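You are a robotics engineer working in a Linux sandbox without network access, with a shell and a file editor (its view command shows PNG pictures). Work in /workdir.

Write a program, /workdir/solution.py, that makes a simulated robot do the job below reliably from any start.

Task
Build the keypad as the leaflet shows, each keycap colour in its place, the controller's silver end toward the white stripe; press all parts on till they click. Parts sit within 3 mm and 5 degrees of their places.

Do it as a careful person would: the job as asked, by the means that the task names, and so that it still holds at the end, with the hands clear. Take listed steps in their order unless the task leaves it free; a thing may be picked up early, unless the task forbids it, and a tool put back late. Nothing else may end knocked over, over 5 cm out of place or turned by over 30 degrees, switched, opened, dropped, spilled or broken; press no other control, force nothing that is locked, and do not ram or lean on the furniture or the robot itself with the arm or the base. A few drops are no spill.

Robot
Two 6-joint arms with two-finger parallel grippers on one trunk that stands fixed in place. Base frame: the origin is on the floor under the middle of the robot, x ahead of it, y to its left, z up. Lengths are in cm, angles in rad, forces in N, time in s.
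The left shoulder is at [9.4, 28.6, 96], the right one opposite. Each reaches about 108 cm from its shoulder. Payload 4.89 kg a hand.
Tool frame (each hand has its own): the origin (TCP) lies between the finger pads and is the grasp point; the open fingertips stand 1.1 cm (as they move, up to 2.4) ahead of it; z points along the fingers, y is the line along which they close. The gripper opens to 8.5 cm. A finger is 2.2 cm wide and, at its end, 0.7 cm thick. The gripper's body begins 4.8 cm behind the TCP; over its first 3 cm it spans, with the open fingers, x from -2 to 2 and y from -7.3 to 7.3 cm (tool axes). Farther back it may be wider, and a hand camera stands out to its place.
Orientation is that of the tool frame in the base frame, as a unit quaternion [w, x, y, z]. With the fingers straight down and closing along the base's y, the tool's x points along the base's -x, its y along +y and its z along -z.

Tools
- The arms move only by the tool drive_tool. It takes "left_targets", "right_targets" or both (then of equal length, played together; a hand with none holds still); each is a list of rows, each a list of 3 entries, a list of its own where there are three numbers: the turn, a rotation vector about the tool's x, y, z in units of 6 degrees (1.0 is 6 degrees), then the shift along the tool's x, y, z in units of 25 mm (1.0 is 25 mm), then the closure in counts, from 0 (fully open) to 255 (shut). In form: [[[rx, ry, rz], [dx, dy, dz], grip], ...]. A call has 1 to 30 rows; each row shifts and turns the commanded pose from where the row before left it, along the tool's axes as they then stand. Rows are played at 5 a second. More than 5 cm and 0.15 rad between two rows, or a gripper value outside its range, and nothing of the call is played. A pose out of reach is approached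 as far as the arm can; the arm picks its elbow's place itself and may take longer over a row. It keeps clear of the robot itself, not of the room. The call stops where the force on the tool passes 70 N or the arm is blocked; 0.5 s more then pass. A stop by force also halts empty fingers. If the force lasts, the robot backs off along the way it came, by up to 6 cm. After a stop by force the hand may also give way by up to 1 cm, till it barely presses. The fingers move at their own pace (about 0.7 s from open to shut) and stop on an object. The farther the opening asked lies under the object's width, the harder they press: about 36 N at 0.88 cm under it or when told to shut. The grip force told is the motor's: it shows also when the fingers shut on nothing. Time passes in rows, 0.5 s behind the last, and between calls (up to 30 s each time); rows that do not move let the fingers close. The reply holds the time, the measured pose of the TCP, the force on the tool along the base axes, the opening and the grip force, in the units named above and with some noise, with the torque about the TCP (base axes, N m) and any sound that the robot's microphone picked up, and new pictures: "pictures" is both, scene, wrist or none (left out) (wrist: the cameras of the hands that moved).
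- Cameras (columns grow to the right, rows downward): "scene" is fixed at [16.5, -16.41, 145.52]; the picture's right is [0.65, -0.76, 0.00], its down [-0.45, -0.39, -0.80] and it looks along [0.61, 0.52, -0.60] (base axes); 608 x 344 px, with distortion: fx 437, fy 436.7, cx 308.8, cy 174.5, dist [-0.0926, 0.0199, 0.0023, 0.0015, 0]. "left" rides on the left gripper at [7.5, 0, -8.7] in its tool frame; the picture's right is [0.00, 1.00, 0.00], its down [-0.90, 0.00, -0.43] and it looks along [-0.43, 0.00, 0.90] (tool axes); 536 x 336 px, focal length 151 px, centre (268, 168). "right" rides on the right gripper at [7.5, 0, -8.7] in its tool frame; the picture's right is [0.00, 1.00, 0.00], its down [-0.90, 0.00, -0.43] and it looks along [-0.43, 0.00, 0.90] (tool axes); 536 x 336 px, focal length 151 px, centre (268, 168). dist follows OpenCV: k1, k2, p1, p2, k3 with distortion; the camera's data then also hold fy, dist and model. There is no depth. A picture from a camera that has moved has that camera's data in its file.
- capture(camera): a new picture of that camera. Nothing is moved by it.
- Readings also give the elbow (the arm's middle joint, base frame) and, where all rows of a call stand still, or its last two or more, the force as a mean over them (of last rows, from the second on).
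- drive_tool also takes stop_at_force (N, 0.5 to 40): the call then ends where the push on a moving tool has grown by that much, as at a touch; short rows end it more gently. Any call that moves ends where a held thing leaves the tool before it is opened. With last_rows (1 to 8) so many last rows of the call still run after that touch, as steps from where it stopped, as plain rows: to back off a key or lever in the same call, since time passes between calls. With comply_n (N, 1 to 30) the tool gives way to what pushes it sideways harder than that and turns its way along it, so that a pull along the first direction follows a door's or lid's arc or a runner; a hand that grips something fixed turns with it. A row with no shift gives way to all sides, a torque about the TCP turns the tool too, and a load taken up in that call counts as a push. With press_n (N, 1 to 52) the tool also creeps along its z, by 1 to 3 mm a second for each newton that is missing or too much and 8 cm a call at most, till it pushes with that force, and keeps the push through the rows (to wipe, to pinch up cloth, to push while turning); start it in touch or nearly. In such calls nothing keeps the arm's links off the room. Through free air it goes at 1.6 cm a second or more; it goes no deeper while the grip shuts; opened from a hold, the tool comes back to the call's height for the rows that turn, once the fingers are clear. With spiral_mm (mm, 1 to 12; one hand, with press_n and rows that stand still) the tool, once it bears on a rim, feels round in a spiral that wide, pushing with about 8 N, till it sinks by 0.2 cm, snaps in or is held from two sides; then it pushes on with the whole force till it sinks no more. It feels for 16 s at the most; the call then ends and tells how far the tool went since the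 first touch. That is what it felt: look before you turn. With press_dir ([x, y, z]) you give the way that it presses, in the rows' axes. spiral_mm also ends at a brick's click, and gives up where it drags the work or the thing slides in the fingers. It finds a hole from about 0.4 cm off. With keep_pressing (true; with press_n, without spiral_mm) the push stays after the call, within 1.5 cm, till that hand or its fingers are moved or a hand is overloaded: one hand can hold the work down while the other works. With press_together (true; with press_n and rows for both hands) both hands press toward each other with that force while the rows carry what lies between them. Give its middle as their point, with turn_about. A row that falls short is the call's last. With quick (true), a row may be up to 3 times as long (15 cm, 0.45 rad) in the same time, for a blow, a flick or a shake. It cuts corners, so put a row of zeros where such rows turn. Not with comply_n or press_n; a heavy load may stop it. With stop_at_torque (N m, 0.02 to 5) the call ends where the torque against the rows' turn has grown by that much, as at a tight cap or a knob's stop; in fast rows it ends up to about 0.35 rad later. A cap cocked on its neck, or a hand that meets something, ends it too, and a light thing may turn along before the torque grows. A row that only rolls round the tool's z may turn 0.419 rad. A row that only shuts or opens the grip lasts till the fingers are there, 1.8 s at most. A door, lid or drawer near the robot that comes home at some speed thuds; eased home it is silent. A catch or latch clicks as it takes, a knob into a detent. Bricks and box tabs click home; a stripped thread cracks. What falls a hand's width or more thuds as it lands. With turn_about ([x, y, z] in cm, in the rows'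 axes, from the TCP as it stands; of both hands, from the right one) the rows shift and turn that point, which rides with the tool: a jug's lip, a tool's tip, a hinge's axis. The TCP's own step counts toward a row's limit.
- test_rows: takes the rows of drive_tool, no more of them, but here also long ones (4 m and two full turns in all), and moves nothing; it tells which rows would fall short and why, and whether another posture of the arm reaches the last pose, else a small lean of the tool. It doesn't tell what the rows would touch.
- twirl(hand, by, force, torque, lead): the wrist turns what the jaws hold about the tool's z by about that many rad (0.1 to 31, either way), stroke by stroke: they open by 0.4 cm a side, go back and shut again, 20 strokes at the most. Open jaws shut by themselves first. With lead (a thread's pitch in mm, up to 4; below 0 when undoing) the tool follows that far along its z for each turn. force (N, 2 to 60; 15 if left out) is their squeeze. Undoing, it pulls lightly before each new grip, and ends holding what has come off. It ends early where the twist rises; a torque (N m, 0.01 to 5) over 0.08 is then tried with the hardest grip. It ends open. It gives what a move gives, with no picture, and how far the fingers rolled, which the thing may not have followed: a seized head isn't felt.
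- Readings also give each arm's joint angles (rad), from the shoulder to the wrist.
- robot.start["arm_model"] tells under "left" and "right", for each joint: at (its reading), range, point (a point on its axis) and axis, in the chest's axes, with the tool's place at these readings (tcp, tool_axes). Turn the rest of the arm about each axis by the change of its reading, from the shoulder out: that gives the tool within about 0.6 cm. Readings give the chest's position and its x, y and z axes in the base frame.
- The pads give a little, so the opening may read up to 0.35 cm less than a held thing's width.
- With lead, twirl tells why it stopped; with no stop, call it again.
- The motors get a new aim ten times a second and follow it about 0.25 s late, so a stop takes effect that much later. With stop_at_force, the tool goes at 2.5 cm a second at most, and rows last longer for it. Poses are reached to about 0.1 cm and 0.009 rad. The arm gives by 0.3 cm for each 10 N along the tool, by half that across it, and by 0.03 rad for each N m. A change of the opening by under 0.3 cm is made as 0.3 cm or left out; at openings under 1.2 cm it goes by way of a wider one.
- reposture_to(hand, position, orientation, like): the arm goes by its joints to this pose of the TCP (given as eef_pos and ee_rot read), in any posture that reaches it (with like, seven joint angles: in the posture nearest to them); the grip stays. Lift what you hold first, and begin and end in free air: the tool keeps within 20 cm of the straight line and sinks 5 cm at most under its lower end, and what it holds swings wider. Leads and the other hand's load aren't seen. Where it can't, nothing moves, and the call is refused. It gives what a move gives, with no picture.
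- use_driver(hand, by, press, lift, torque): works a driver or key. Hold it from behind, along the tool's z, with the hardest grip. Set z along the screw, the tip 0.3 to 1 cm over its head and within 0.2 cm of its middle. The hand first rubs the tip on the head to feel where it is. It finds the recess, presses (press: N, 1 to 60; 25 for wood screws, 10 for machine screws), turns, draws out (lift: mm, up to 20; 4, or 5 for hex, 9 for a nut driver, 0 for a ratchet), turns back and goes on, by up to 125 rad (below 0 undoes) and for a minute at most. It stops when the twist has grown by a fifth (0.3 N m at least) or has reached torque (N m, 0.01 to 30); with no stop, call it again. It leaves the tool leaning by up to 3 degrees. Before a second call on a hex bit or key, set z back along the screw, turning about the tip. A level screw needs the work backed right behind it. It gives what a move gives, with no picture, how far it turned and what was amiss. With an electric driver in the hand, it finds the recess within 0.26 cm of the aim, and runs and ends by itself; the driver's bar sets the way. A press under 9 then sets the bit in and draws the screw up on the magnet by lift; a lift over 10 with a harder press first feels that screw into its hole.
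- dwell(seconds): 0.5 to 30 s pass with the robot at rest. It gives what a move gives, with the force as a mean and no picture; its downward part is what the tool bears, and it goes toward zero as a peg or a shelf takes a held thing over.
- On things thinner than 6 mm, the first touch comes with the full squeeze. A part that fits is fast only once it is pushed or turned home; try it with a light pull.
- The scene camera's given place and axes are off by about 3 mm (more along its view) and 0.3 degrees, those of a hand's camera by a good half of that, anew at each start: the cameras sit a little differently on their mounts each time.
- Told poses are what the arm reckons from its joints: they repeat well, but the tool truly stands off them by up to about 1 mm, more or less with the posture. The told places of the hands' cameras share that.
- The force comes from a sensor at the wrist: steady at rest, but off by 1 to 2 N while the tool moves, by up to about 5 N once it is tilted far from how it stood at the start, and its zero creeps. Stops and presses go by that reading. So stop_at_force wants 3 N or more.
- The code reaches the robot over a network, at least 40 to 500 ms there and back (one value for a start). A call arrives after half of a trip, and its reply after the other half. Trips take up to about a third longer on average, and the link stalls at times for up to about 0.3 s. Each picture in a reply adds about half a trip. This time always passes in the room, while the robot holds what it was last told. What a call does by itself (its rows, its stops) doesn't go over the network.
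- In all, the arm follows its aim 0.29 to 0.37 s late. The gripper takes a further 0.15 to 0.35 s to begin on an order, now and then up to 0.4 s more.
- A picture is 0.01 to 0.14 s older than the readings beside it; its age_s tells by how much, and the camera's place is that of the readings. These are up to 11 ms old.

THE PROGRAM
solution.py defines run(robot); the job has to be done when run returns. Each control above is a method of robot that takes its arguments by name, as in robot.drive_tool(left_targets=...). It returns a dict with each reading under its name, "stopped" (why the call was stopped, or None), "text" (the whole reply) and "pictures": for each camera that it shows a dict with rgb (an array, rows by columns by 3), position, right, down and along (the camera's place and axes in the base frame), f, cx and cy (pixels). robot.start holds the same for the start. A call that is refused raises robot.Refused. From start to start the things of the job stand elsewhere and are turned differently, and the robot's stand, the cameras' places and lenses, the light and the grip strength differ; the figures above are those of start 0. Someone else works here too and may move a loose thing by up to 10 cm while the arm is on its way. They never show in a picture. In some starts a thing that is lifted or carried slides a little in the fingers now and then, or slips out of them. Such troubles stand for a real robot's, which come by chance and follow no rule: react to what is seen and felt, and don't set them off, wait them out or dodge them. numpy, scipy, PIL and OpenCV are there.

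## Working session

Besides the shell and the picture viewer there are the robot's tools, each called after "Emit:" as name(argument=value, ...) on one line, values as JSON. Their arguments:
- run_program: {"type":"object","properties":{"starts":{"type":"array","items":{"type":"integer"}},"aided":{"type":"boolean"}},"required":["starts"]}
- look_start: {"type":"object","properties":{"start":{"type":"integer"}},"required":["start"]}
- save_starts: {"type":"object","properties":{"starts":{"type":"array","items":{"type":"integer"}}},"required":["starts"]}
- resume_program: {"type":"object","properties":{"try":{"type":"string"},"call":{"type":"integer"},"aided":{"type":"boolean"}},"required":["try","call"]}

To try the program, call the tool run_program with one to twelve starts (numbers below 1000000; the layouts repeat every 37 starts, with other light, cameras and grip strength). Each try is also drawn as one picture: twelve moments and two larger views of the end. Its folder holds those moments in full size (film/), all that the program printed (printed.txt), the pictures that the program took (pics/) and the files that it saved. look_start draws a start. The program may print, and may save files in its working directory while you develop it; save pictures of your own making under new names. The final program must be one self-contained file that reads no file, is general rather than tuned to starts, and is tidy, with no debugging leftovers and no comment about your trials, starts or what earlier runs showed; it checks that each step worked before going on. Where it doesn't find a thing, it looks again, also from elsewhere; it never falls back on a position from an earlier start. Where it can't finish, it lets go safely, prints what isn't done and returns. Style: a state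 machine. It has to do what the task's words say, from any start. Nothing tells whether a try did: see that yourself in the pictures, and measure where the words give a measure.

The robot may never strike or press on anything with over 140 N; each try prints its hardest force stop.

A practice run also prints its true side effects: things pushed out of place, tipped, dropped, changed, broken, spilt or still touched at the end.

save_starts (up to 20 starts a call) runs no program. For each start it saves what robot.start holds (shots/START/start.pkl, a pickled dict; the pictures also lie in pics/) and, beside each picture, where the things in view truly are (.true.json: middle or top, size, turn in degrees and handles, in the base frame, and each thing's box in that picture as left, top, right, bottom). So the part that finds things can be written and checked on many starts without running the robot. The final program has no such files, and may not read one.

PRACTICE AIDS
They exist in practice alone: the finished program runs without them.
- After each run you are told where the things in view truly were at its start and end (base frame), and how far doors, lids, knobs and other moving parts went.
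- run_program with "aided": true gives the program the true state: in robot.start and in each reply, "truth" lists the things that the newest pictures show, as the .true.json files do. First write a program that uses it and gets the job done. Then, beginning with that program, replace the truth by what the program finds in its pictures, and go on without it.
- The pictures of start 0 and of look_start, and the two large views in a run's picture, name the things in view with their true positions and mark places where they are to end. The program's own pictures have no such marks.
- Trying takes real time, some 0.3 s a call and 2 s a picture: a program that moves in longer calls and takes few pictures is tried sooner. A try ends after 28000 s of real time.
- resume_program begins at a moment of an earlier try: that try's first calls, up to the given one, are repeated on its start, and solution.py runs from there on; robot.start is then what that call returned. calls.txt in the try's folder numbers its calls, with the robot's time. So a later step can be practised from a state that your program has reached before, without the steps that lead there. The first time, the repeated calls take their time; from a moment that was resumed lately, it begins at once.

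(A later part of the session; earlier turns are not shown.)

```bash
cd /workdir && wc -l src/*.py
```

```text
   79 src/a_head.py
  179 src/b_kit.py
  152 src/c_view.py
  195 src/d_case.py
  180 src/e_parts.py
  191 src/e_spots.py
   97 src/f_arm.py
  204 src/g_plan.py
  406 src/h_job.py
 1683 total
```

```bash
cd /workdir && cat src/a_head.py src/b_kit.py src/h_job.py
```

```text
"""Builds the eight-key pad with the left arm, guided by the left hand's camera.

Lengths are in cm and angles in rad. A part's own frame has its origin under
the middle of the upright part; the case's x runs away from the white stripe.
"""
from collections import Counter
from dataclasses import dataclass, field, replace
from enum import Enum, auto
from functools import cached_property, partial
from itertools import islice, permutations

import cv2
import numpy as np
from scipy.optimize import least_squares
from scipy.spatial.transform import Rotation

X, Y, Z = np.eye(3)
QUARTER = np.pi / 2


# ------------------------------------------------------------------ geometry

def turn(vector):
    return Rotation.from_rotvec(vector).as_matrix()


def wrap(angle, period=2 * np.pi):
    return (angle + period / 2) % period - period / 2


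def heading(vector):
    return float(np.arctan2(vector[1], vector[0]))


def angle_between(a, b):
    return float(np.arccos(np.clip(a @ b, -1, 1)))


@dataclass(frozen=True)
class Pose:
    p: np.ndarray
    R: np.ndarray = field(default_factory=lambda: np.eye(3))

    def __matmul__(self, other):
        return Pose(self.p + self.R @ other.p, self.R @ other.R)

    def __call__(self, points):
        return np.asarray(points, float) @ self.R.T + self.p

    def inverse(self):
        return Pose(-self.R.T @ self.p, self.R.T)

    def shifted(self, by):
        return Pose(self.p + by, self.R)

    @property
    def yaw(self):
        return heading(self.R[:, 0])


def flat_pose(x, y, z, yaw=0.0):
    return Pose(np.array([x, y, z], float), turn(yaw * Z))


def hand_axes(yaw, lean=0.0):
    """Fingers down. At yaw 0 the camera is on the robot's side; a lean over 0 lifts it."""
    return turn(yaw * Z) @ np.diag([-1.0, 1.0, -1.0]) @ turn(lean * Y)


def hand_yaw(R):
    return wrap(heading(R[:, 1]) - QUARTER)


def hand_lean(R):
    return float(np.arctan2(R[2, 0], -R[2, 2]))


def box_corners(xs, ys, zs):
    return np.array([(x, y, z) for x in xs for y in ys for z in zs], float)


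# -------------------------------------------------------------------- the kit

# Colours as they look in a picture that is balanced so that lit wood is WOOD.
WOOD = np.array([145.0, 110.0, 76.0])
PAINT = {
    "red": (186, 55, 50), "orange": (226, 120, 37), "yellow": (224, 190, 43), "green": (55, 143, 67),
    "white": (214, 204, 188), "pink": (234, 135, 166), "purple": (103, 55, 149), "blue": (54, 93, 182),
    "cream": (201, 186, 159), "stem": (100, 52, 33), "black": (30, 30, 31), "brass": (185, 125, 60),
    "board": (42, 72, 155), "silver": (190, 186, 180), "case": (78, 81, 84), "socket": (62, 100, 72),
    "teal": (64, 126, 124), "housing": (52, 52, 51), "gold": (150, 116, 52),
}


@dataclass(frozen=True)
class Solid:
    """A convex piece of a part: an outline at its foot joined to one at its top."""
    foot: np.ndarray
    top: np.ndarray
    colour: np.ndarray
    gloss: float = 0.0               # how much of the wood's colour its upright faces take on

    @cached_property
    def corners(self):
        return np.vstack([self.foot, self.top])

    @cached_property
    def faces(self):
        """Corner indices of the sides and of the two ends, anticlockwise from outside."""
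        n = len(self.top)
        ring = np.arange(n)
        return np.c_[ring, (ring + 1) % n, n + (ring + 1) % n, n + ring], np.array([n + ring, ring[::-1]])


def block(z0, z1, half0, half1, paint, x=0.0, y=0.0, shade=1.0):
    signs = np.array([(1, 1), (-1, 1), (-1, -1), (1, -1)])
    foot, top = (np.c_[signs * half + (x, y), np.full(4, z)] for half, z in ((half0, z0), (half1, z1)))
    return Solid(foot, top, shade * np.array(PAINT[paint]))


def drum(z0, z1, radius0, radius1, paint, shade=1.0):
    angles = np.arange(10) * np.pi / 5
    foot, top = (np.c_[r * np.cos(angles), r * np.sin(angles), np.full(10, z)] for r, z in ((radius0, z0), (radius1, z1)))
    return Solid(foot, top, shade * np.array(PAINT[paint]), gloss=1.0)


@dataclass(frozen=True, eq=False)
class Kind:
    name: str
    paints: tuple                    # the ones that catch the eye
    solids: tuple                    # from its foot up
    period: float                    # the smallest turn about its z after which it looks the same
    tilts: tuple                     # degrees by which it can lie tilted, beside upright
    grip_height: float               # of the fingertips over its foot
    seat: float                      # height of its foot over the case's, once it is home
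    lead: float                      # how far over its seat it can first touch
    hand_yaw: float = 0.0            # how it is held, so that the fingers miss its neighbours on the case

    @cached_property
    def corners(self):
        return np.vstack([solid.corners for solid in self.solids])

    @cached_property
    def size(self):
        return np.ptp(self.corners, axis=0)

    @cached_property
    def middle(self):
        return self.size[2] / 2 * Z

    @cached_property
    def radius(self):
        return float(np.linalg.norm(self.corners - self.middle, axis=1).max())

    @cached_property
    def rests(self):
        """The ways it can lie on something flat, upright first."""
        axes = (X, Y) if self.period > QUARTER else (X,)
        return [np.eye(3)] + [turn(np.radians(tilt) * axis) for axis in axes for tilt in self.tilts
                              if axis is X or tilt < 180]

    @cached_property
    def mounting_hand(self):
        """The tool's pose in the part's frame when it is pressed on."""
        return Pose((self.grip_height + TIP) * Z, hand_axes(self.hand_yaw))

    @cached_property
    def likenesses(self):
        """The turns about its z that leave it the same."""
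        return [Pose(np.zeros(3), turn(angle * Z)) for angle in np.arange(0, 6.28, self.period or np.pi / 12)]

    def resting(self, x, y, floor, R):
        """Its pose when it lies on the floor with its middle over x, y."""
        return Pose(np.array([x, y, floor - (self.corners @ R[2]).min()]) - R @ self.middle * (1, 1, 0), R)


SWITCH = Kind("switch", ("cream", "stem"), (
    block(0.0, 0.3, 0.19, 0.19, "housing"),
    block(0.3, 0.8, 0.6, 0.69, "housing"),
    block(0.8, 0.9, 0.78, 0.78, "cream"),
    block(0.9, 1.42, 0.75, 0.66, "cream"),
    block(1.42, 1.8, 0.31, 0.22, "stem"),
), QUARTER, (35, 72, 102, 140, 180), grip_height=0.99, seat=1.2, lead=0.8)
CAPS = {colour: Kind(f"{colour} keycap", (colour,), (
    block(-0.01, 0.0, 0.4, 0.4, colour, shade=0.4),
    block(0.0, 1.2, 0.89, 0.82, colour),
), QUARTER, (93, 180), grip_height=0.3, seat=2.68, lead=0.4)
    for colour in ("red", "orange", "yellow", "green", "white", "pink", "purple", "blue")}
CONTROLLER = Kind("controller", ("board", "silver"), (
    *(block(0.0, 0.35, (1.5, 0.04), (1.5, 0.04), "gold", y=y) for y in (0.76, -0.76)),
    *(block(0.35, 0.62, (1.5, 0.12), (1.5, 0.12), "black", y=y) for y in (0.76, -0.76)),
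    block(0.62, 0.78, (1.69, 0.93), (1.69, 0.93), "board"),
    block(0.78, 0.88, 0.33, 0.33, "black", x=0.5),
    block(0.78, 1.2, (0.6, 0.65), (0.6, 0.65), "silver", x=-1.02),
), 4 * QUARTER, (90, -90, 180), grip_height=0.4, seat=2.25, lead=0.5)
SCREEN = Kind("screen", ("white",), (
    block(-0.01, 0.0, (2.2, 1.3), (2.2, 1.3), "white", shade=0.5),
    block(0.0, 1.9, (2.39, 1.49), (2.39, 1.49), "white"),
    block(1.9, 1.91, (1.87, 0.97), (1.87, 0.97), "black"),
), 2 * QUARTER, (90, 180), grip_height=0.7, seat=2.0, lead=1.5, hand_yaw=QUARTER)
KNOB = Kind("knob", ("brass",), (
    drum(-0.01, 0.0, 0.4, 0.4, "brass", shade=0.3),
    drum(0.0, 1.7, 1.06, 1.03, "brass"),
), 0.0, (90, 180), grip_height=0.4, seat=2.25, lead=1.2)
KINDS = (SWITCH, *CAPS.values(), CONTROLLER, SCREEN, KNOB)

CASE_HALF = np.array([6.8, 5.4])
CASE_TOP = 2.0
HOLE_HALF = 0.7
HOLES = [(x, y) for y in (3.8, -3.8) for x in (-3.3, -1.1, 1.1, 3.3)]
HOLE_RIMS = [box_corners((x - HOLE_HALF, x + HOLE_HALF), (y - HOLE_HALF, y + HOLE_HALF), (CASE_TOP,)) for x, y in HOLES]
SHAFTS = [(-5.0, 0.0), (5.0, 0.0)]
STRIPE_X, STRIPE_HALF = -6.32, (0.2, 3.45)
CASE_BODY = box_corners((-6.8, 6.8), (-5.4, 5.4), (0.0, CASE_TOP))
CASE_FACE = box_corners((-6.8, 6.8), (-5.4, 5.4), (CASE_TOP,))
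STRIPE = box_corners((STRIPE_X - 0.2, STRIPE_X + 0.2), (-3.5, 3.5), (CASE_TOP,))
SCREWS = [box_corners((5.9 * x, 6.8 * x), (4.5 * y, 5.4 * y), (CASE_TOP,)) for x in (-1, 1) for y in (-1, 1)]
SOCKET_BOARD = box_corners((-2.0, 2.0), (-1.3, 1.3), (CASE_TOP,))
SOCKET = box_corners((-1.6, 1.6), (-0.9, 0.9), (CASE_TOP, 2.7))
SHAFT_BODIES = [box_corners((x - 0.4, x + 0.4), (y - 0.4, y + 0.4), (CASE_TOP, 3.4)) for x, y in SHAFTS]
TRAY_TOP = 1.4


@dataclass(frozen=True)
class Place:
    kind: Kind
    x: float
    y: float

    @property
    def pose(self):
        return flat_pose(self.x, self.y, self.kind.seat)

    @property
    def corners(self):
        return self.pose(self.kind.corners)

    def shares_spot_with(self, other):
        return (self.x, self.y) == (other.x, other.y)

    def __str__(self):
        return f"{self.kind.name} at ({self.x:+.1f}, {self.y:+.1f})"


# The leaflet's steps, in its order.
LEAFLET = (
    *(Place(SWITCH, x, y) for x, y in HOLES),
    *(Place(cap, x, y) for cap, (x, y) in zip(CAPS.values(), HOLES)),
    Place(CONTROLLER, 0.0, 0.0),
    Place(SCREEN, 0.0, 0.0),
    *(Place(KNOB, x, y) for x, y in SHAFTS),
)

# The workplace.
BENCH = ((52, 112), (-6, 96))        # x and y ranges that are searched
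USUAL_BENCH_Z = 74.0
WALL_Y = 93.0
LEAFLET_X, LEAFLET_SLANT = 96.0, 0.58        # the nearest that a leaflet's foot stands, and how it leans back


# -------------------------------------------------------------------- the job

TRAVEL_HEIGHT = 8.3                  # of the TCP over the bench: a held part clears the finished keypad
TOUCH_FORCE, PRESS_FORCE, PUSH_FORCE = 7, 27, 36
TRIES_PER_PLACE = 16
SWEEPS_PER_PLACE = 8
MOST_SETBACKS = 80


class Setback(Exception):
    """A step didn't turn out as it should have."""


class State(Enum):
    MAKE_ROOM = auto()
    FIND_CASE = auto()
    FEEL_BENCH = auto()
    CALIBRATE = auto()
    CHOOSE = auto()
    SURVEY = auto()
    APPROACH = auto()
    GRIP = auto()
    SET_DOWN = auto()
    CARRY = auto()
    INSERT = auto()
    PUSH_HOME = auto()
    RECOVER = auto()
    FINISH = auto()
    DONE = auto()


class Job:
    """One method for each state: it does that step, checks it, and gives the next state."""

    def __init__(self, robot):
        self.robot = robot
        self.arm = Arm(robot, "left")
        self.bench_z = USUAL_BENCH_Z
        self.mount_error = np.zeros(6)
        self.calibrated = False
        self.keypad = None
        self.to_do = list(LEAFLET)
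        self.loose = []              # sightings of the parts that lie about
        self.viewpoints = []         # those of the present search that are still to come
        self.failed = []             # tool poses of grasps that came to nothing
        self.tries = Counter()
        self.part = None             # the one that is being fetched
        self.grasp = None
        self.gripped = 0.0           # the fingers' opening round the part that they hold; 0 if none

    def run(self):
        state = State.MAKE_ROOM
        while state is not State.DONE:
            try:
                state = getattr(self, state.name.lower())()
            except (Setback, self.robot.Refused, ValueError, cv2.error):
                self.tries["setbacks"] += 1
                state = State.DONE if state is State.FINISH else State.RECOVER
        left_out = [str(place) for place in LEAFLET if not self.keypad or place not in self.keypad.mounted]
        print("Not mounted: " + "; ".join(left_out) if left_out else "The keypad is built.")

    # What the states share.

    @property
    def place(self):
        return self.to_do[0]

    @property
    def seat(self):
        return self.keypad.pose @ self.place.pose

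    @property
    def held_bodies(self):
        return [(self.arm.pose @ self.grasp.hold)(1.2 * self.grasp.part.kind.corners)] if self.gripped else []

    def seat_of(self, part):
        return self.keypad.pose @ next(place.pose for place in (*self.to_do, *LEAFLET) if place.kind is part.kind)

    def over(self, point, height, R=hand_axes(0)):
        return Pose(np.array([point[0], point[1], self.bench_z + height]), R)

    def check(self, stopped=None):
        """Raises a setback if a move was cut short or the part no longer sits between the fingers as it did."""
        if stopped or self.gripped and self.arm.opening < self.gripped - 0.5:
            raise Setback

    def travel(self, goal):
        """Goes up, across and down to the goal, never turning the wrist the long way round."""
        start, low = self.arm.aim, self.bench_z + 6.4
        way = [self.over(pose.p, TRAVEL_HEIGHT, pose.R) if pose.p[2] < low else pose for pose in (start, goal)]
        yaws = [hand_yaw(pose.R) for pose in way]
        if abs(yaws[1] - yaws[0]) > 2.8:
            way.insert(1, Pose((way[0].p + way[1].p) / 2, hand_axes(np.mean(yaws))))
        if way[0] is start:
            del way[0]
        if way[-1] is not goal:
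            way.append(goal)
        self.check(self.arm.move(*way, step=3.0 if self.gripped else 4.5))

    def lift(self):
        """Goes straight up, till the hand and what it holds are clear of all that lies about."""
        tool = self.arm.aim
        ground = self.keypad.heights(tool.p, 2.0) if self.keypad else 0.0
        height = max(TRAVEL_HEIGHT, tool.p[2] - self.bench_z, ground + 4.5)
        return self.arm.move(self.over(tool.p, height, tool.R), step=2.0)

    def look(self, tool=None):
        if tool is not None:
            self.travel(tool)
        return View(self.robot.capture(camera="left")["pictures"]["left"], self.arm.opening, self.mount_error)

    def search(self, tool):
        view = self.look(tool)
        self.keypad.follow(view)
        return Search(view, self.keypad)

    def locate_keypad(self):
        """Looks for the keypad where it was last seen, then farther round."""
        for x, y, yaw in ((3, 0, 0), (3, 9, 0.7), (3, -9, -0.7), (12, 0, 0), (-7, 0, 0), (8, 16, 0), (8, -16, 0)):
            tool = self.over(self.keypad.pose.p + (x, y, 0), 15, hand_axes(yaw, -0.2))
            if reachable(tool) and self.keypad.follow(self.look(tool), self.held_bodies):
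                return
        raise Setback

    def forget(self, part):
        self.loose = [old for old in self.loose if old.kind is not part.kind or np.linalg.norm(old.middle - part.middle) > 1.5]

    def note(self, parts):
        for part in parts:
            self.forget(part)
            self.loose.append(part)

    def let_go(self):
        self.gripped = 0.0
        self.arm.set_opening(self.arm.opening + 1.0)
        self.lift()

    def next_place(self, done):
        place = self.to_do.pop(0)
        if done:
            self.keypad.mounted.append(place)
        else:
            self.to_do = [other for other in self.to_do if not other.shares_spot_with(place)]
        self.failed, self.viewpoints = [], []
        return State.CHOOSE

    # Getting ready.

    def make_room(self):
        right = Arm(self.robot, "right")
        self.check(right.move(Pose(np.array([46.0, -32.0, right.pose.p[2]]), right.pose.R)))
        self.arm.grip = counts(0)
        return State.FIND_CASE

    def find_case(self):
        self.tries["case"] += 1
        for point in ((74, 40), (87, 40), (80, 22), (80, 58), (64, 40)) if self.tries["case"] <= 5 else ():
            view = self.look(self.over(point, 26, hand_axes(0.3 * (self.tries["case"] - 1) * (-1) ** self.tries["case"])))
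            for z in self.bench_z + np.array((0, -3, 3)):
                case = search_case(view, z, lambda pose: view.own_hand, free_height=True)
                if case is not None:
                    self.keypad, self.bench_z = Keypad(case), case.p[2]
                    return State.FEEL_BENCH
        return State.FIND_CASE if self.tries["case"] < 5 else State.FINISH

    def feel_bench(self):
        """Touches bare wood near the case: all heights are reckoned from it."""
        view = self.look(self.over((min(self.keypad.pose.p[0], 82), self.keypad.pose.p[1]), 15))
        for spot in Surroundings([view], self.keypad).free_spots(2.5)[:1]:
            self.travel(self.over(spot, TIP + 1.5))
            if self.arm.feel(self.over(spot, TIP - 1.5), step=0.12):
                self.bench_z = self.arm.pose.p[2] - TIP
                self.keypad.pose = flat_pose(*self.keypad.pose.p[:2], self.bench_z, self.keypad.pose.yaw)
                return State.CALIBRATE
        raise Setback

    def calibrate(self):
        """Learns how the camera sits on the hand, from three views of the case."""
        views = []
        for yaw in (-1.5, 0.0, 1.5):
            tools = [self.over(self.keypad.pose.p + out * turn(yaw * Z)[:, 0], 8, hand_axes(yaw)) for out in (3, 0, -3)]
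            views.append(self.look(next(filter(reachable, tools), tools[-1])))
        error, case, share = calibrate(views, self.keypad.pose)
        if share < 0.75:
            raise Setback
        self.mount_error, self.keypad.pose, self.calibrated = error, case, True
        for tool in sorted(survey_poses(self.keypad.pose, 0), key=lambda tool: heading(tool.p - (84, 50, 0))):
            self.note(self.search(tool).parts())
        return State.CHOOSE

    # Fetching a part.

    def choose(self):
        """Picks a sighting of the part that is due. Doubtful ones wait till more of the bench has been searched."""
        def doubt(part):
            return 3 * (part.share < 0.55) + sum(np.linalg.norm(tool(TIP * Z) - part.middle) < 2.5 for tool in self.failed)

        if not self.to_do:
            return State.FINISH
        parts = [part for part in self.loose
                 if part.kind is self.place.kind and doubt(part) < 3 * (1 + self.tries[self.place, "sweeps"])]
        if not parts:
            return State.SURVEY
        self.part = max(parts, key=lambda part: part.share + 0.3 * part.raised)
        return State.APPROACH

    def survey(self):
        """Looks from one more place for the part that is due."""
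        sweeps = self.tries[self.place, "sweeps"]
        if sweeps >= SWEEPS_PER_PLACE:
            return self.next_place(done=False)
        self.arm.grip = counts(0)
        if not self.viewpoints:
            here = self.arm.aim.p
            self.viewpoints = sorted(survey_poses(self.keypad.pose, sweeps + 1), key=lambda tool: np.linalg.norm(tool.p - here))
            self.locate_keypad()
        tool = self.viewpoints.pop(0)
        self.tries[self.place, "sweeps"] += not self.viewpoints
        self.note(self.search(tool).parts())
        return State.CHOOSE

    def approach(self):
        """Looks at the part from close by, till it is seen where it was expected, and plans the grasp."""
        self.forget(self.part)
        self.tries[self.place] += 1
        if self.tries[self.place] > TRIES_PER_PLACE:
            return self.next_place(done=False)
        for _ in range(3):
            expected, rough = self.part, plan_grasp(self.part, self.seat_of(self.part), failed=self.failed)
            tools = looking_poses(expected.middle, hand_yaw(rough.tool.R)) if rough else []
            if not tools:
                return State.CHOOSE
            if self.tries[self.place] % 2 == 0:
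                tools.reverse()
            self.arm.grip = counts(rough.opening)
            searches = [self.search(tools[0])]
            part, neighbours = searches[0].find_again(expected)
            if part is None:
                self.note(searches[0].parts())
                return State.CHOOSE
            self.part = part
            if np.linalg.norm((part.middle - expected.middle)[:2]) < 1.0:
                break
        plain = part.in_the_open and part.tilt < 0.1 and part.share > 0.65
        if not plain or part.kind is KNOB or self.tries[self.place] > 1:
            searches.append(self.search(tools[-1]))
            self.part = study(*searches, part, neighbours)
        self.grasp = self.plan(self.part, searches)
        if self.grasp and self.grasp.blocked:
            return self.make_way(searches)
        return State.GRIP if self.grasp else State.CHOOSE

    def plan(self, part, searches):
        surroundings = Surroundings([search.view for search in searches], self.keypad, [part.corners])
        return plan_grasp(part, self.seat_of(part), surroundings, self.failed)

    def make_way(self, searches):
        """The part is hemmed in: turns to a loose neighbour that can be taken, if there is one."""
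        distances = [(np.linalg.norm(part.middle - self.part.middle), part) for search in searches for part in search.parts()]
        for distance, part in sorted(distances, key=lambda each: each[0]):
            grasp = 1.0 < distance < part.kind.radius + self.part.kind.radius + 2.0 and self.plan(part, searches)
            if grasp and not grasp.blocked:
                self.note([self.part])
                self.part = part
                return State.APPROACH
        return State.GRIP

    def grip(self):
        grasp, arm = self.grasp, self.arm
        self.failed.append(grasp.tool)
        self.loose.append(self.part)
        arm.grip = counts(grasp.opening)
        self.travel(grasp.tool.shifted(4 * Z))
        short = arm.feel(grasp.tool, step=0.5 if self.part.in_the_open else 0.25)
        self.check(short > max(grasp.spare + 0.2, 0.4))
        if short:
            arm.rise(0.15)
        arm.set_opening(0)
        if not (grasp.width - 0.4 if grasp.direct else 0.4) < arm.opening < grasp.width + 0.3:
            self.let_go()
            raise Setback
        self.failed.pop()
        self.loose.pop()
        off, closing = arm.pose.p - grasp.tool.p, grasp.tool.R[:, 1]
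        grasp.tool, self.gripped, self.viewpoints = grasp.tool.shifted(off - (off @ closing) * closing), arm.opening, []
        self.arm.clicked, self.tries["insertions"] = False, 0
        self.check(self.lift())
        return State.CARRY if grasp.direct and grasp.part.kind is self.place.kind else State.SET_DOWN

    def set_down(self):
        """Puts the held part on a free spot of the bench, the way that suits the next grasp."""
        grasp, here = self.grasp, self.arm.aim.p
        for point in ((min(here[0], 84), np.clip(here[1], 20, 66)), (78, 66), (78, 20), (86, 54), (76, 43)):
            surroundings = Surroundings([self.look(self.over(point, 10))], self.keypad, self.held_bodies)
            for spot in surroundings.free_spots(grasp.part.kind.radius + 1.8)[:600:30]:
                for tool in release_poses(grasp, spot, self.seat_of(grasp.part))[:1]:
                    if surroundings.overlaps(tool, grasp.width, grasp.opening)[2] > 0.3:
                        continue
                    self.travel(self.over(tool.p, TRAVEL_HEIGHT, tool.R))
                    short = self.arm.feel(tool.shifted(0.6 * Z)) or self.arm.feel(tool.shifted(0.03 * Z), step=0.2)
                    self.check(short > 1.2)
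                    self.let_go()
                    self.note([Sighting(grasp.part.kind, tool @ grasp.hold, share=1.0)])
                    return State.CHOOSE
        raise Setback

    # Mounting it.

    def hovering(self, height):
        """The tool's pose that holds the part so high over its seat; None if the arm can't take it."""
        tools = mounting_poses(self.grasp.hold, self.place.kind, self.seat)
        return min(tools, key=lambda tool: abs(hand_yaw(tool.R) - hand_yaw(self.arm.aim.R)) + abs(hand_yaw(tool.R))
                   ).shifted(height * Z) if tools else None

    def carry(self):
        """Brings the part over its seat and then just short of it, with a look at the keypad each time."""
        high, low = 4.9 - self.place.kind.seat, self.place.kind.lead + 0.4
        height, located = high, False
        for _ in range(7):
            tool = self.hovering(height)
            if tool is None:
                return State.SET_DOWN
            if height == high:
                self.travel(tool)
            else:
                self.check(self.arm.move(tool, step=1.5))
            seen = self.keypad.follow(self.look(), self.held_bodies)
            goal = self.hovering(height)
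            if goal is None or np.linalg.norm(goal.p - tool.p) > (1.0 if height == high else 0.3):
                self.check(self.lift())
                height = high
            elif height == low:
                self.check(self.arm.settle(goal))
                return State.INSERT
            elif seen or located:
                height = low
            else:
                self.locate_keypad()
                located = True
        raise Setback

    def insert(self):
        """Presses the part on till it clicks; where it doesn't go in at once, it feels round for its hole."""
        def gap():
            return (self.arm.pose @ self.grasp.hold).p[2] - self.seat.p[2]

        entered = 0.1 + self.place.kind.lead / 3
        self.tries["insertions"] += 1
        for force, rows, options in ((TOUCH_FORCE, 8, {}), (TOUCH_FORCE, 3, {"spiral_mm": 4}), (PRESS_FORCE, 3, {"spiral_mm": 5})):
            self.arm.press(force, rows, **options)
            if gap() < entered and not self.arm.clicked:
                self.arm.press(PRESS_FORCE, 8)
            if self.arm.clicked:
                self.let_go()
                return self.next_place(done=True)
            self.check()
            if gap() < entered - 0.1:
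                return State.PUSH_HOME
        self.check(self.lift())
        return State.CARRY if self.tries["insertions"] < 2 else State.SET_DOWN

    def push_home(self):
        """The part seems to be in but hasn't clicked: lets go, looks, and pushes it down with the fingertips."""
        kind, R = self.place.kind, self.arm.aim.R
        self.let_go()
        self.arm.set_opening(0)
        if not self.search(Pose(self.seat(kind.middle) + 6.8 * Z, R)).confirms(kind, self.seat):
            raise Setback
        home = Pose(self.seat.p + (kind.size[2] + TIP) * Z, R)
        self.check(self.arm.move(home.shifted((kind.lead + 0.5) * Z), step=1.5))
        self.arm.press(PUSH_FORCE, 18)
        seated = self.arm.clicked or abs(self.arm.pose.p[2] - home.p[2]) < 0.15
        self.lift()
        if not seated:
            raise Setback
        return self.next_place(done=True)

    # When something went wrong, and at the end.

    def recover(self):
        self.lift()
        self.gripped = self.arm.opening if self.gripped and self.arm.opening > 0.3 else 0.0
        if self.tries["setbacks"] > MOST_SETBACKS:
            return State.FINISH
        if self.gripped:
            return State.SET_DOWN
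        if not self.calibrated:
            return State.FIND_CASE
        self.arm.grip = counts(0)
        tools = [self.over(self.arm.aim.p + (out, 0, 0), 14, hand_axes(0, -0.2)) for out in (2, -3, -8)]
        self.note(self.search(next(filter(reachable, tools), tools[-1])).parts())
        return State.CHOOSE

    def finish(self):
        if self.gripped:
            self.arm.feel(self.over(self.arm.aim.p, TIP, self.arm.aim.R))
            self.let_go()
        self.arm.grip = counts(8.5)
        self.travel(self.over((62, 42), 26))
        return State.DONE


def run(robot):
    Job(robot).run()
```

```bash
cd /workdir && cat src/f_arm.py src/g_plan.py
```

```text
# -------------------------------------------------------------------- the arm

ROW_TURN, ROW_SHIFT = np.radians(6), 2.5
SHOULDER = np.array([6.0, 42.0, 96.0])


def counts(opening):
    return int(np.clip(round((8.52 - opening) / 0.0333), 0, 255))


def reachable(tool):
    """Whether the left arm can take this pose, and keeps off the bench, the wall and the leaflets in it."""
    wrist = tool.p - 24.2 * tool.R[:, 2]
    distance, bearing = np.hypot(*(wrist - SHOULDER)[:2]), heading(wrist - SHOULDER)
    offset = np.arcsin(13.4 / distance)
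    outward = turn((bearing + offset) * Z)[:, 0]
    lean = np.arctan2(tool.R[:, 2] @ outward, -tool.R[2, 2])
    forearm_end = (distance * np.cos(offset) - 10 * np.cos(lean)) * outward + (wrist[2] - SHOULDER[2] - 10 * np.sin(lean)) * Z
    clear = SHOULDER[2] + forearm_end[2] > USUAL_BENCH_Z + 11
    clear &= all(y + radius < WALL_Y and x + radius < LEAFLET_X + LEAFLET_SLANT * (z - USUAL_BENCH_Z)
                 for (x, y, z), radius in ((tool(CAMERA_MOUNT.p), 3.5), (wrist, 6.5), (SHOULDER + forearm_end, 7.5)))
    yaw = hand_yaw(tool.R)
    return clear and np.linalg.norm(forearm_end) < 80.7 and max(abs(yaw), abs(yaw - bearing - offset)) < np.radians(150)


class Arm:
    """Moves one hand through poses given in the base frame."""

    def __init__(self, robot, side):
        self.robot, self.side = robot, side
        self.reading = robot.start
        self.aim = self.pose
        self.grip = counts(self.opening)
        self.clicked = False

    @property
    def pose(self):
        w, *xyz = self.reading[f"{self.side}_ee_rot"]
        return Pose(np.array(self.reading[f"{self.side}_eef_pos"], float), Rotation.from_quat([*xyz, w]).as_matrix())

    @property
    def opening(self):
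        return self.reading[f"{self.side}_width"]

    def rows_to(self, start, end, step):
        spin = Rotation.from_matrix(start.R.T @ end.R).as_rotvec()
        count = int(np.ceil(max(np.linalg.norm(end.p - start.p) / step, np.linalg.norm(spin) / 0.14, 1)))
        return [[(spin / count / ROW_TURN).tolist(),
                 ((end.p - start.p) @ start.R @ turn(spin * i / count) / count / ROW_SHIFT).tolist(), self.grip]
                for i in range(count)]

    def rest(self, count):
        return [[[0, 0, 0], [0, 0, 0], self.grip]] * count

    def play(self, rows, **options):
        for i in range(0, len(rows), 30):
            self.reading = self.robot.drive_tool(**{f"{self.side}_targets": rows[i:i + 30]}, **options)
            self.clicked |= "snap" in str(self.reading.get("heard"))
            if self.reading["stopped"]:
                break
        return self.reading["stopped"]

    def move(self, *poses, step=4.0, **options):
        """Goes through the poses on straight lines. Gives why it stopped short, if it did."""
        rows = [row for a, b in zip((self.aim, *poses), poses) for row in self.rows_to(a, b, step) + self.rest(1)]
        stopped = self.play(rows, **options)
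        goal, now = poses[-1], self.pose
        lag = Rotation.from_matrix(goal.R.T @ now.R).as_rotvec()
        share = 1.0 if stopped or np.linalg.norm(now.p - goal.p) > 0.4 else 0.3
        self.aim = Pose(goal.p + share * (now.p - goal.p), goal.R @ turn(share * lag))
        return stopped

    def feel(self, goal, step=0.5):
        """Goes toward the goal till the hand touches something. Gives how far it stayed short."""
        stopped = self.move(goal, step=step, stop_at_force=4)
        return float(np.linalg.norm(self.pose.p - goal.p)) if stopped else 0.0

    def settle(self, goal):
        """Takes out what the hand stands off sideways from the goal. It sinks a little, so that no joint sticks."""
        for _ in range(3):
            stopped = self.move(self.aim.shifted((goal.p - self.pose.p) * (1, 1, 0) - 0.1 * Z))
            if stopped or np.linalg.norm((goal.p - self.pose.p)[:2]) < 0.05:
                break
        return stopped

    def rise(self, by):
        return self.move(self.aim.shifted(by * Z), step=3.0)

    def set_opening(self, opening):
        self.grip = counts(opening)
        self.play(self.rest(1))

    def press(self, force, rows, **options):
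        self.play(self.rest(rows), press_n=force, **options)
        self.aim = self.pose


# ------------------------------------------------------------ planning grasps

LEAST_LEAN, MOST_LEAN = np.radians(-34), np.radians(56)
FINGER_HALF = 1.1
FINGER_PLAY = 1.2                    # how much wider than the part the fingers open, where there is room
FLOOR_GAP = 0.17                     # the least that a fingertip keeps off the floor
LEAST_BITE = 0.45                    # how far at least the fingertips reach down a part


def hand_points(width, opening):
    """Points on the fingertips' way to a part this wide, and on the fingers, knuckles and camera, in the tool's frame."""
    gap, across = opening / 2, np.linspace(-FINGER_HALF, FINGER_HALF, 5)
    shells = ((across, np.linspace(width / 2 + 0.1, gap + 0.75, 4), TIP), (across, (gap + 1.1,), 1.4), (across, (gap + 1.5,), 0.4),
              ((-1.9, 1.9), (gap, gap + 1.4), -1.4), ((-1.3, 1.3), (gap + 2.9,), -1.8), ((-2.4, 10.0), (0.0, 3.0), -6.0))
    return np.vstack([box_corners(xs, side * np.array(ys), (z,)) for xs, ys, z in shells for side in (-1, 1)])


@dataclass
class Grasp:
    part: Sighting
    tool: Pose
    cost: float
    direct: bool = False             # whether the part can be pressed on as it is held
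    release_lean: float = 0.0        # the hand's lean for putting the part down
    spare: float = 0.0               # how much higher the hand may stay and still get the part
    play: float = FINGER_PLAY
    blocked: bool = False            # whether something may be in the fingers' way

    @property
    def hold(self):
        """The part's pose in the tool's frame."""
        return self.tool.inverse() @ self.part.pose

    @property
    def width(self):
        return float(np.ptp(self.hold(self.part.kind.corners)[:, 1]))

    @property
    def opening(self):
        return self.width + self.play


class Surroundings:
    """How high things stand round the hand, from the keypad's shape and from what the views show."""
    STEP, REACH = 0.2, 20.0

    def __init__(self, views, keypad, ignored=()):
        self.bench_z = keypad.pose.p[2]
        steps = np.arange(-self.REACH, self.REACH, self.STEP)
        self.grid = np.stack([*np.meshgrid(steps, steps, indexing="ij"), np.zeros((len(steps),) * 2)], axis=-1)
        self.grid += (*views[0].tool.p[:2], self.bench_z)
        seen, bare, flat, dull = evidence = np.zeros((4, len(steps), len(steps)), bool)
        for view in views:
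            known = ~keypad.hides(view, extra=[keypad.pose(CASE_BODY), *ignored])
            for height in (0.1, 1.1):
                evidence |= [view.shows(mask & known, self.grid + height * Z)
                             for mask in (known, view.wood, view.wood | view.card, view.dull)]
        taken = without_slivers(seen & ~flat & hull_of(bare), 1)
        heights = np.maximum(taken * np.where(dull, TRAY_TOP, CASE_TOP), keypad.heights(self.grid))
        self.heights = [cv2.dilate(heights, disc(radius)) for radius in (0, 1, 3)]
        self.room = cv2.distanceTransform((bare & (heights == 0)).astype(np.uint8), cv2.DIST_L2, 5) * self.STEP

    def overlaps(self, tool, width, opening):
        """How far the hand would have to rise to be clear of what is under it, at its edge, and near it."""
        points = tool(hand_points(width, opening))
        i, j = np.clip(np.round((points - self.grid[0, 0])[:, :2] / self.STEP).astype(int), 0, len(self.grid) - 1).T
        return [max(float((self.bench_z + heights[i, j] - points[:, 2]).max()) + 0.1, 0.0) for heights in self.heights]

    def fitted(self, grasp):
        """The grasp, opened less or held higher if things are in its way, with the cost of that."""
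        options = []
        for play in (FINGER_PLAY, 0.6):
            overlaps = np.array(self.overlaps(grasp.tool, grasp.width, grasp.width + play))
            rise = min(overlaps[1], grasp.spare)
            in_the_way = np.clip((overlaps - rise) / (0.3, 0.3, 1.0), 0, 1)
            cost = 2 * rise + in_the_way @ (15, 10, 1.5) + 2 * (FINGER_PLAY - play)
            options.append(replace(grasp, tool=grasp.tool.shifted(rise * Z), cost=grasp.cost + cost,
                                   spare=grasp.spare - rise, play=play, blocked=in_the_way[1] > 0.5))
        return min(options, key=lambda option: option.cost)

    def free_spots(self, room):
        """Places on bare wood with at least this much room round them, the handiest first."""
        fit = self.room >= room
        spots = self.grid[fit]
        merit = (np.minimum(self.room[fit], room + 3) - 0.08 * np.linalg.norm(spots - self.grid.mean(axis=(0, 1)), axis=1)
                 - 0.5 * np.maximum(np.linalg.norm((spots - SHOULDER)[:, :2], axis=1) - 80, 0))
        return spots[np.argsort(-merit)]


def mounting_poses(hold, kind, seat):
    """The tool's poses within reach that put a part so held on this seat, the least turned first."""
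    tools = [seat @ likeness @ hold.inverse() for likeness in kind.likenesses]
    tools = [tool for tool in tools if abs(tool.R[:, 1] @ (seat @ kind.mounting_hand).R[:, 1]) > 0.99]
    return sorted((tool for tool in tools if reachable(tool.shifted(4 * Z))), key=lambda tool: abs(hand_yaw(tool.R)))


def direct_grasps(part, seat):
    kind, half_turn = part.kind, Pose(np.zeros(3), turn(np.pi * Z))
    for likeness in kind.likenesses if kind.period < 6 else (*kind.likenesses, half_turn):
        tool = part.pose @ likeness @ kind.mounting_hand
        lowest = tool(box_corners((-FINGER_HALF, FINGER_HALF), (0,), (TIP,)))[:, 2].min()
        if abs(tool.R[2, 1]) < 0.05 and LEAST_LEAN < hand_lean(tool.R) < MOST_LEAN and lowest > part.floor + FLOOR_GAP:
            for mounting in mounting_poses(tool.inverse() @ part.pose, kind, seat)[:1]:
                yield Grasp(part, tool, 0.3 * abs(hand_yaw(tool.R)) + 0.2 * abs(hand_yaw(mounting.R)), direct=True)


def level_axes(part):
    """The level directions along which the fingers can close on the part."""
    kind = part.kind
    axes = [sign * axis for axis in np.eye(3) for sign in (1, -1)]
    if not kind.period and abs(part.pose.R[2, 2]) > 0.9:
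        axes = [likeness.R[:, 0] for likeness in kind.likenesses]
    return [part.pose.R @ axis for axis in axes if abs(part.pose.R[2] @ axis) < 0.1]


def deepest_hold(part, yaw, lean, release_lean):
    """The tool's pose that takes in most of the part, with the fingers off the floor at both leans."""
    R = hand_axes(yaw, lean)
    corners = (part.corners - part.middle) @ R
    sideways = np.linspace(-0.6, 0.6, 13)
    depth = np.full(len(sideways), 0.5)
    for down in (np.array([-np.sin(each), 0, np.cos(each)]) for each in (lean, release_lean)):
        spare = (corners @ down).max() - FLOOR_GAP - FINGER_HALF * abs(down[0]) - sideways * down[0]
        depth = np.minimum(depth, spare / down[2])
    best = np.argmax(depth - 0.2 * np.abs(sideways))
    return Pose(part.middle + R @ (sideways[best], 0, depth[best] - TIP), R), depth[best]


def regrasps(part):
    """Grasps after which the part is put down again, nearer or more upright than it was."""
    rests = np.abs(np.radians((0, *part.kind.tilts)))
    for axis in level_axes(part):
        yaw, up = wrap(heading(axis) - QUARTER), part.pose.R[:, 2]
        tilt = np.arctan2(np.cross(Z, up) @ axis, up[2]) if abs(up @ axis) < 0.1 else None
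        for lean in np.linspace(LEAST_LEAN, MOST_LEAN, 11):
            turns = [0.0] if tilt is None else [np.sign(tilt) * rest - tilt for rest in rests]
            for release_lean in np.unique(np.clip(lean + np.array(turns), LEAST_LEAN, MOST_LEAN)):
                after = part.tilt if tilt is None else abs(wrap(tilt + release_lean - lean))
                rest = rests[np.argmin(np.abs(rests - after))]
                tool, depth = deepest_hold(part, yaw, lean, release_lean)
                height = ((part.middle - part.corners) @ turn((lean - release_lean) * axis)[:, 2]).max()
                cost = (3 + 2.5 * rest + 3 * abs(after - rest) + 4 * max(height - part.kind.middle[2], 0) - depth
                        + 0.3 * abs(yaw) + 0.5 * (lean ** 2 + release_lean ** 2))
                yield Grasp(part, tool, cost, release_lean=release_lean)


def plain_lifts(part):
    """Grasps from any side and as high as need be, that only get the part out of a tight spot."""
    normals = part.pose.R[:, np.abs(part.pose.R[2]) < 0.8].T
    for yaw in wrap(heading(min(normals, key=lambda normal: abs(normal[2]))) + np.arange(16) * np.pi / 8):
        askew = np.arccos(min(np.abs(normals @ hand_axes(yaw)[:, 1]).max(), 1.0))
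        for lean in np.radians((0, -12, -24, 12)):
            tool, _ = deepest_hold(part, yaw, lean, lean)
            spare = max(part.corners[:, 2].max() - LEAST_BITE - tool(TIP * Z)[2], 0.0)
            for sideways in (0.0, -0.6, 0.6):
                cost = 5 + 2.5 * part.tilt + 4 * askew + 4 * abs(lean) + 0.3 * abs(yaw) + abs(sideways)
                yield Grasp(part, tool @ Pose(sideways * X), cost, release_lean=lean, spare=spare)


def plan_grasp(part, seat, surroundings=None, failed=()):
    """The best way to take the part; None if it is out of reach. Tool poses that failed before are shunned."""
    grasps = [*plain_lifts(part), *(() if part.raised else (*direct_grasps(part, seat), *regrasps(part)))]
    best = None
    for grasp in sorted(grasps, key=lambda grasp: grasp.cost):
        if best and grasp.cost >= best.cost:
            break
        if reachable(grasp.tool) and reachable(grasp.tool.shifted(4 * Z)):
            grasp = surroundings.fitted(grasp) if surroundings else grasp
            grasp.cost += 2.5 * sum(np.linalg.norm(tool.p - grasp.tool.p) < 1.5 and np.trace(tool.R.T @ grasp.tool.R) > 2.7
                                    for tool in failed)
            best = grasp if best is None or grasp.cost < best.cost else best
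    return best


def release_poses(grasp, spot, seat):
    """The tool's poses that put the held part down on the spot; first those that suit the next grasp."""
    kind = grasp.part.kind

    def next_cost(tool):
        following = plan_grasp(Sighting(kind, tool @ grasp.hold), seat)
        return following.cost if following else np.inf

    tools = [kind.resting(*spot, hand_axes(yaw, grasp.release_lean) @ grasp.hold.R) @ grasp.hold.inverse()
             for yaw in (0.0, QUARTER, -QUARTER)]
    return sorted((tool for tool in tools if reachable(tool.shifted(4 * Z))), key=next_cost)


def looking_poses(spot, yaw):
    """Poses from which the camera sees the spot closely, just in front of the fingers: at this yaw, and from the side."""
    outward = [hand_axes(heading(spot - SHOULDER), lean) for lean in np.radians((0, -8, -16, -23))]
    aside = [hand_axes(yaw + each) for each in np.copysign(QUARTER, yaw) * np.array([-1, 1])]
    choices = [[Pose(spot - 6.6 * R[:, 2], R) for R in axes] for axes in ([hand_axes(yaw), *outward], aside + outward[::-1])]
    return [tool for tools in choices for tool in islice(filter(reachable, tools), 1)]


def survey_poses(case, sweep):
    """Poses whose views together cover the bench; later sweeps look from other places, and closely at the keypad."""
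    aside, yaw = 9.0 * np.sin(2.0 * sweep), min(0.7 * sweep, 1.4) * np.sin(2.0 * sweep)
    near = [Pose(np.array([77.0, y + aside, case.p[2] + 15]), hand_axes(yaw)) for y in (20, 43, 66)]
    far = [Pose(np.array([91.0, y - aside, case.p[2] + 17]), hand_axes(0, -0.35)) for y in (20, 43, 66)]
    close = [Pose(case.p + turn(each * Z) @ (2.0, 0.0, 10.0), hand_axes(each)) for each in (yaw - 1.0, yaw + 1.0) if sweep]
    return [tool for tool in near + far + close if reachable(tool)]
```

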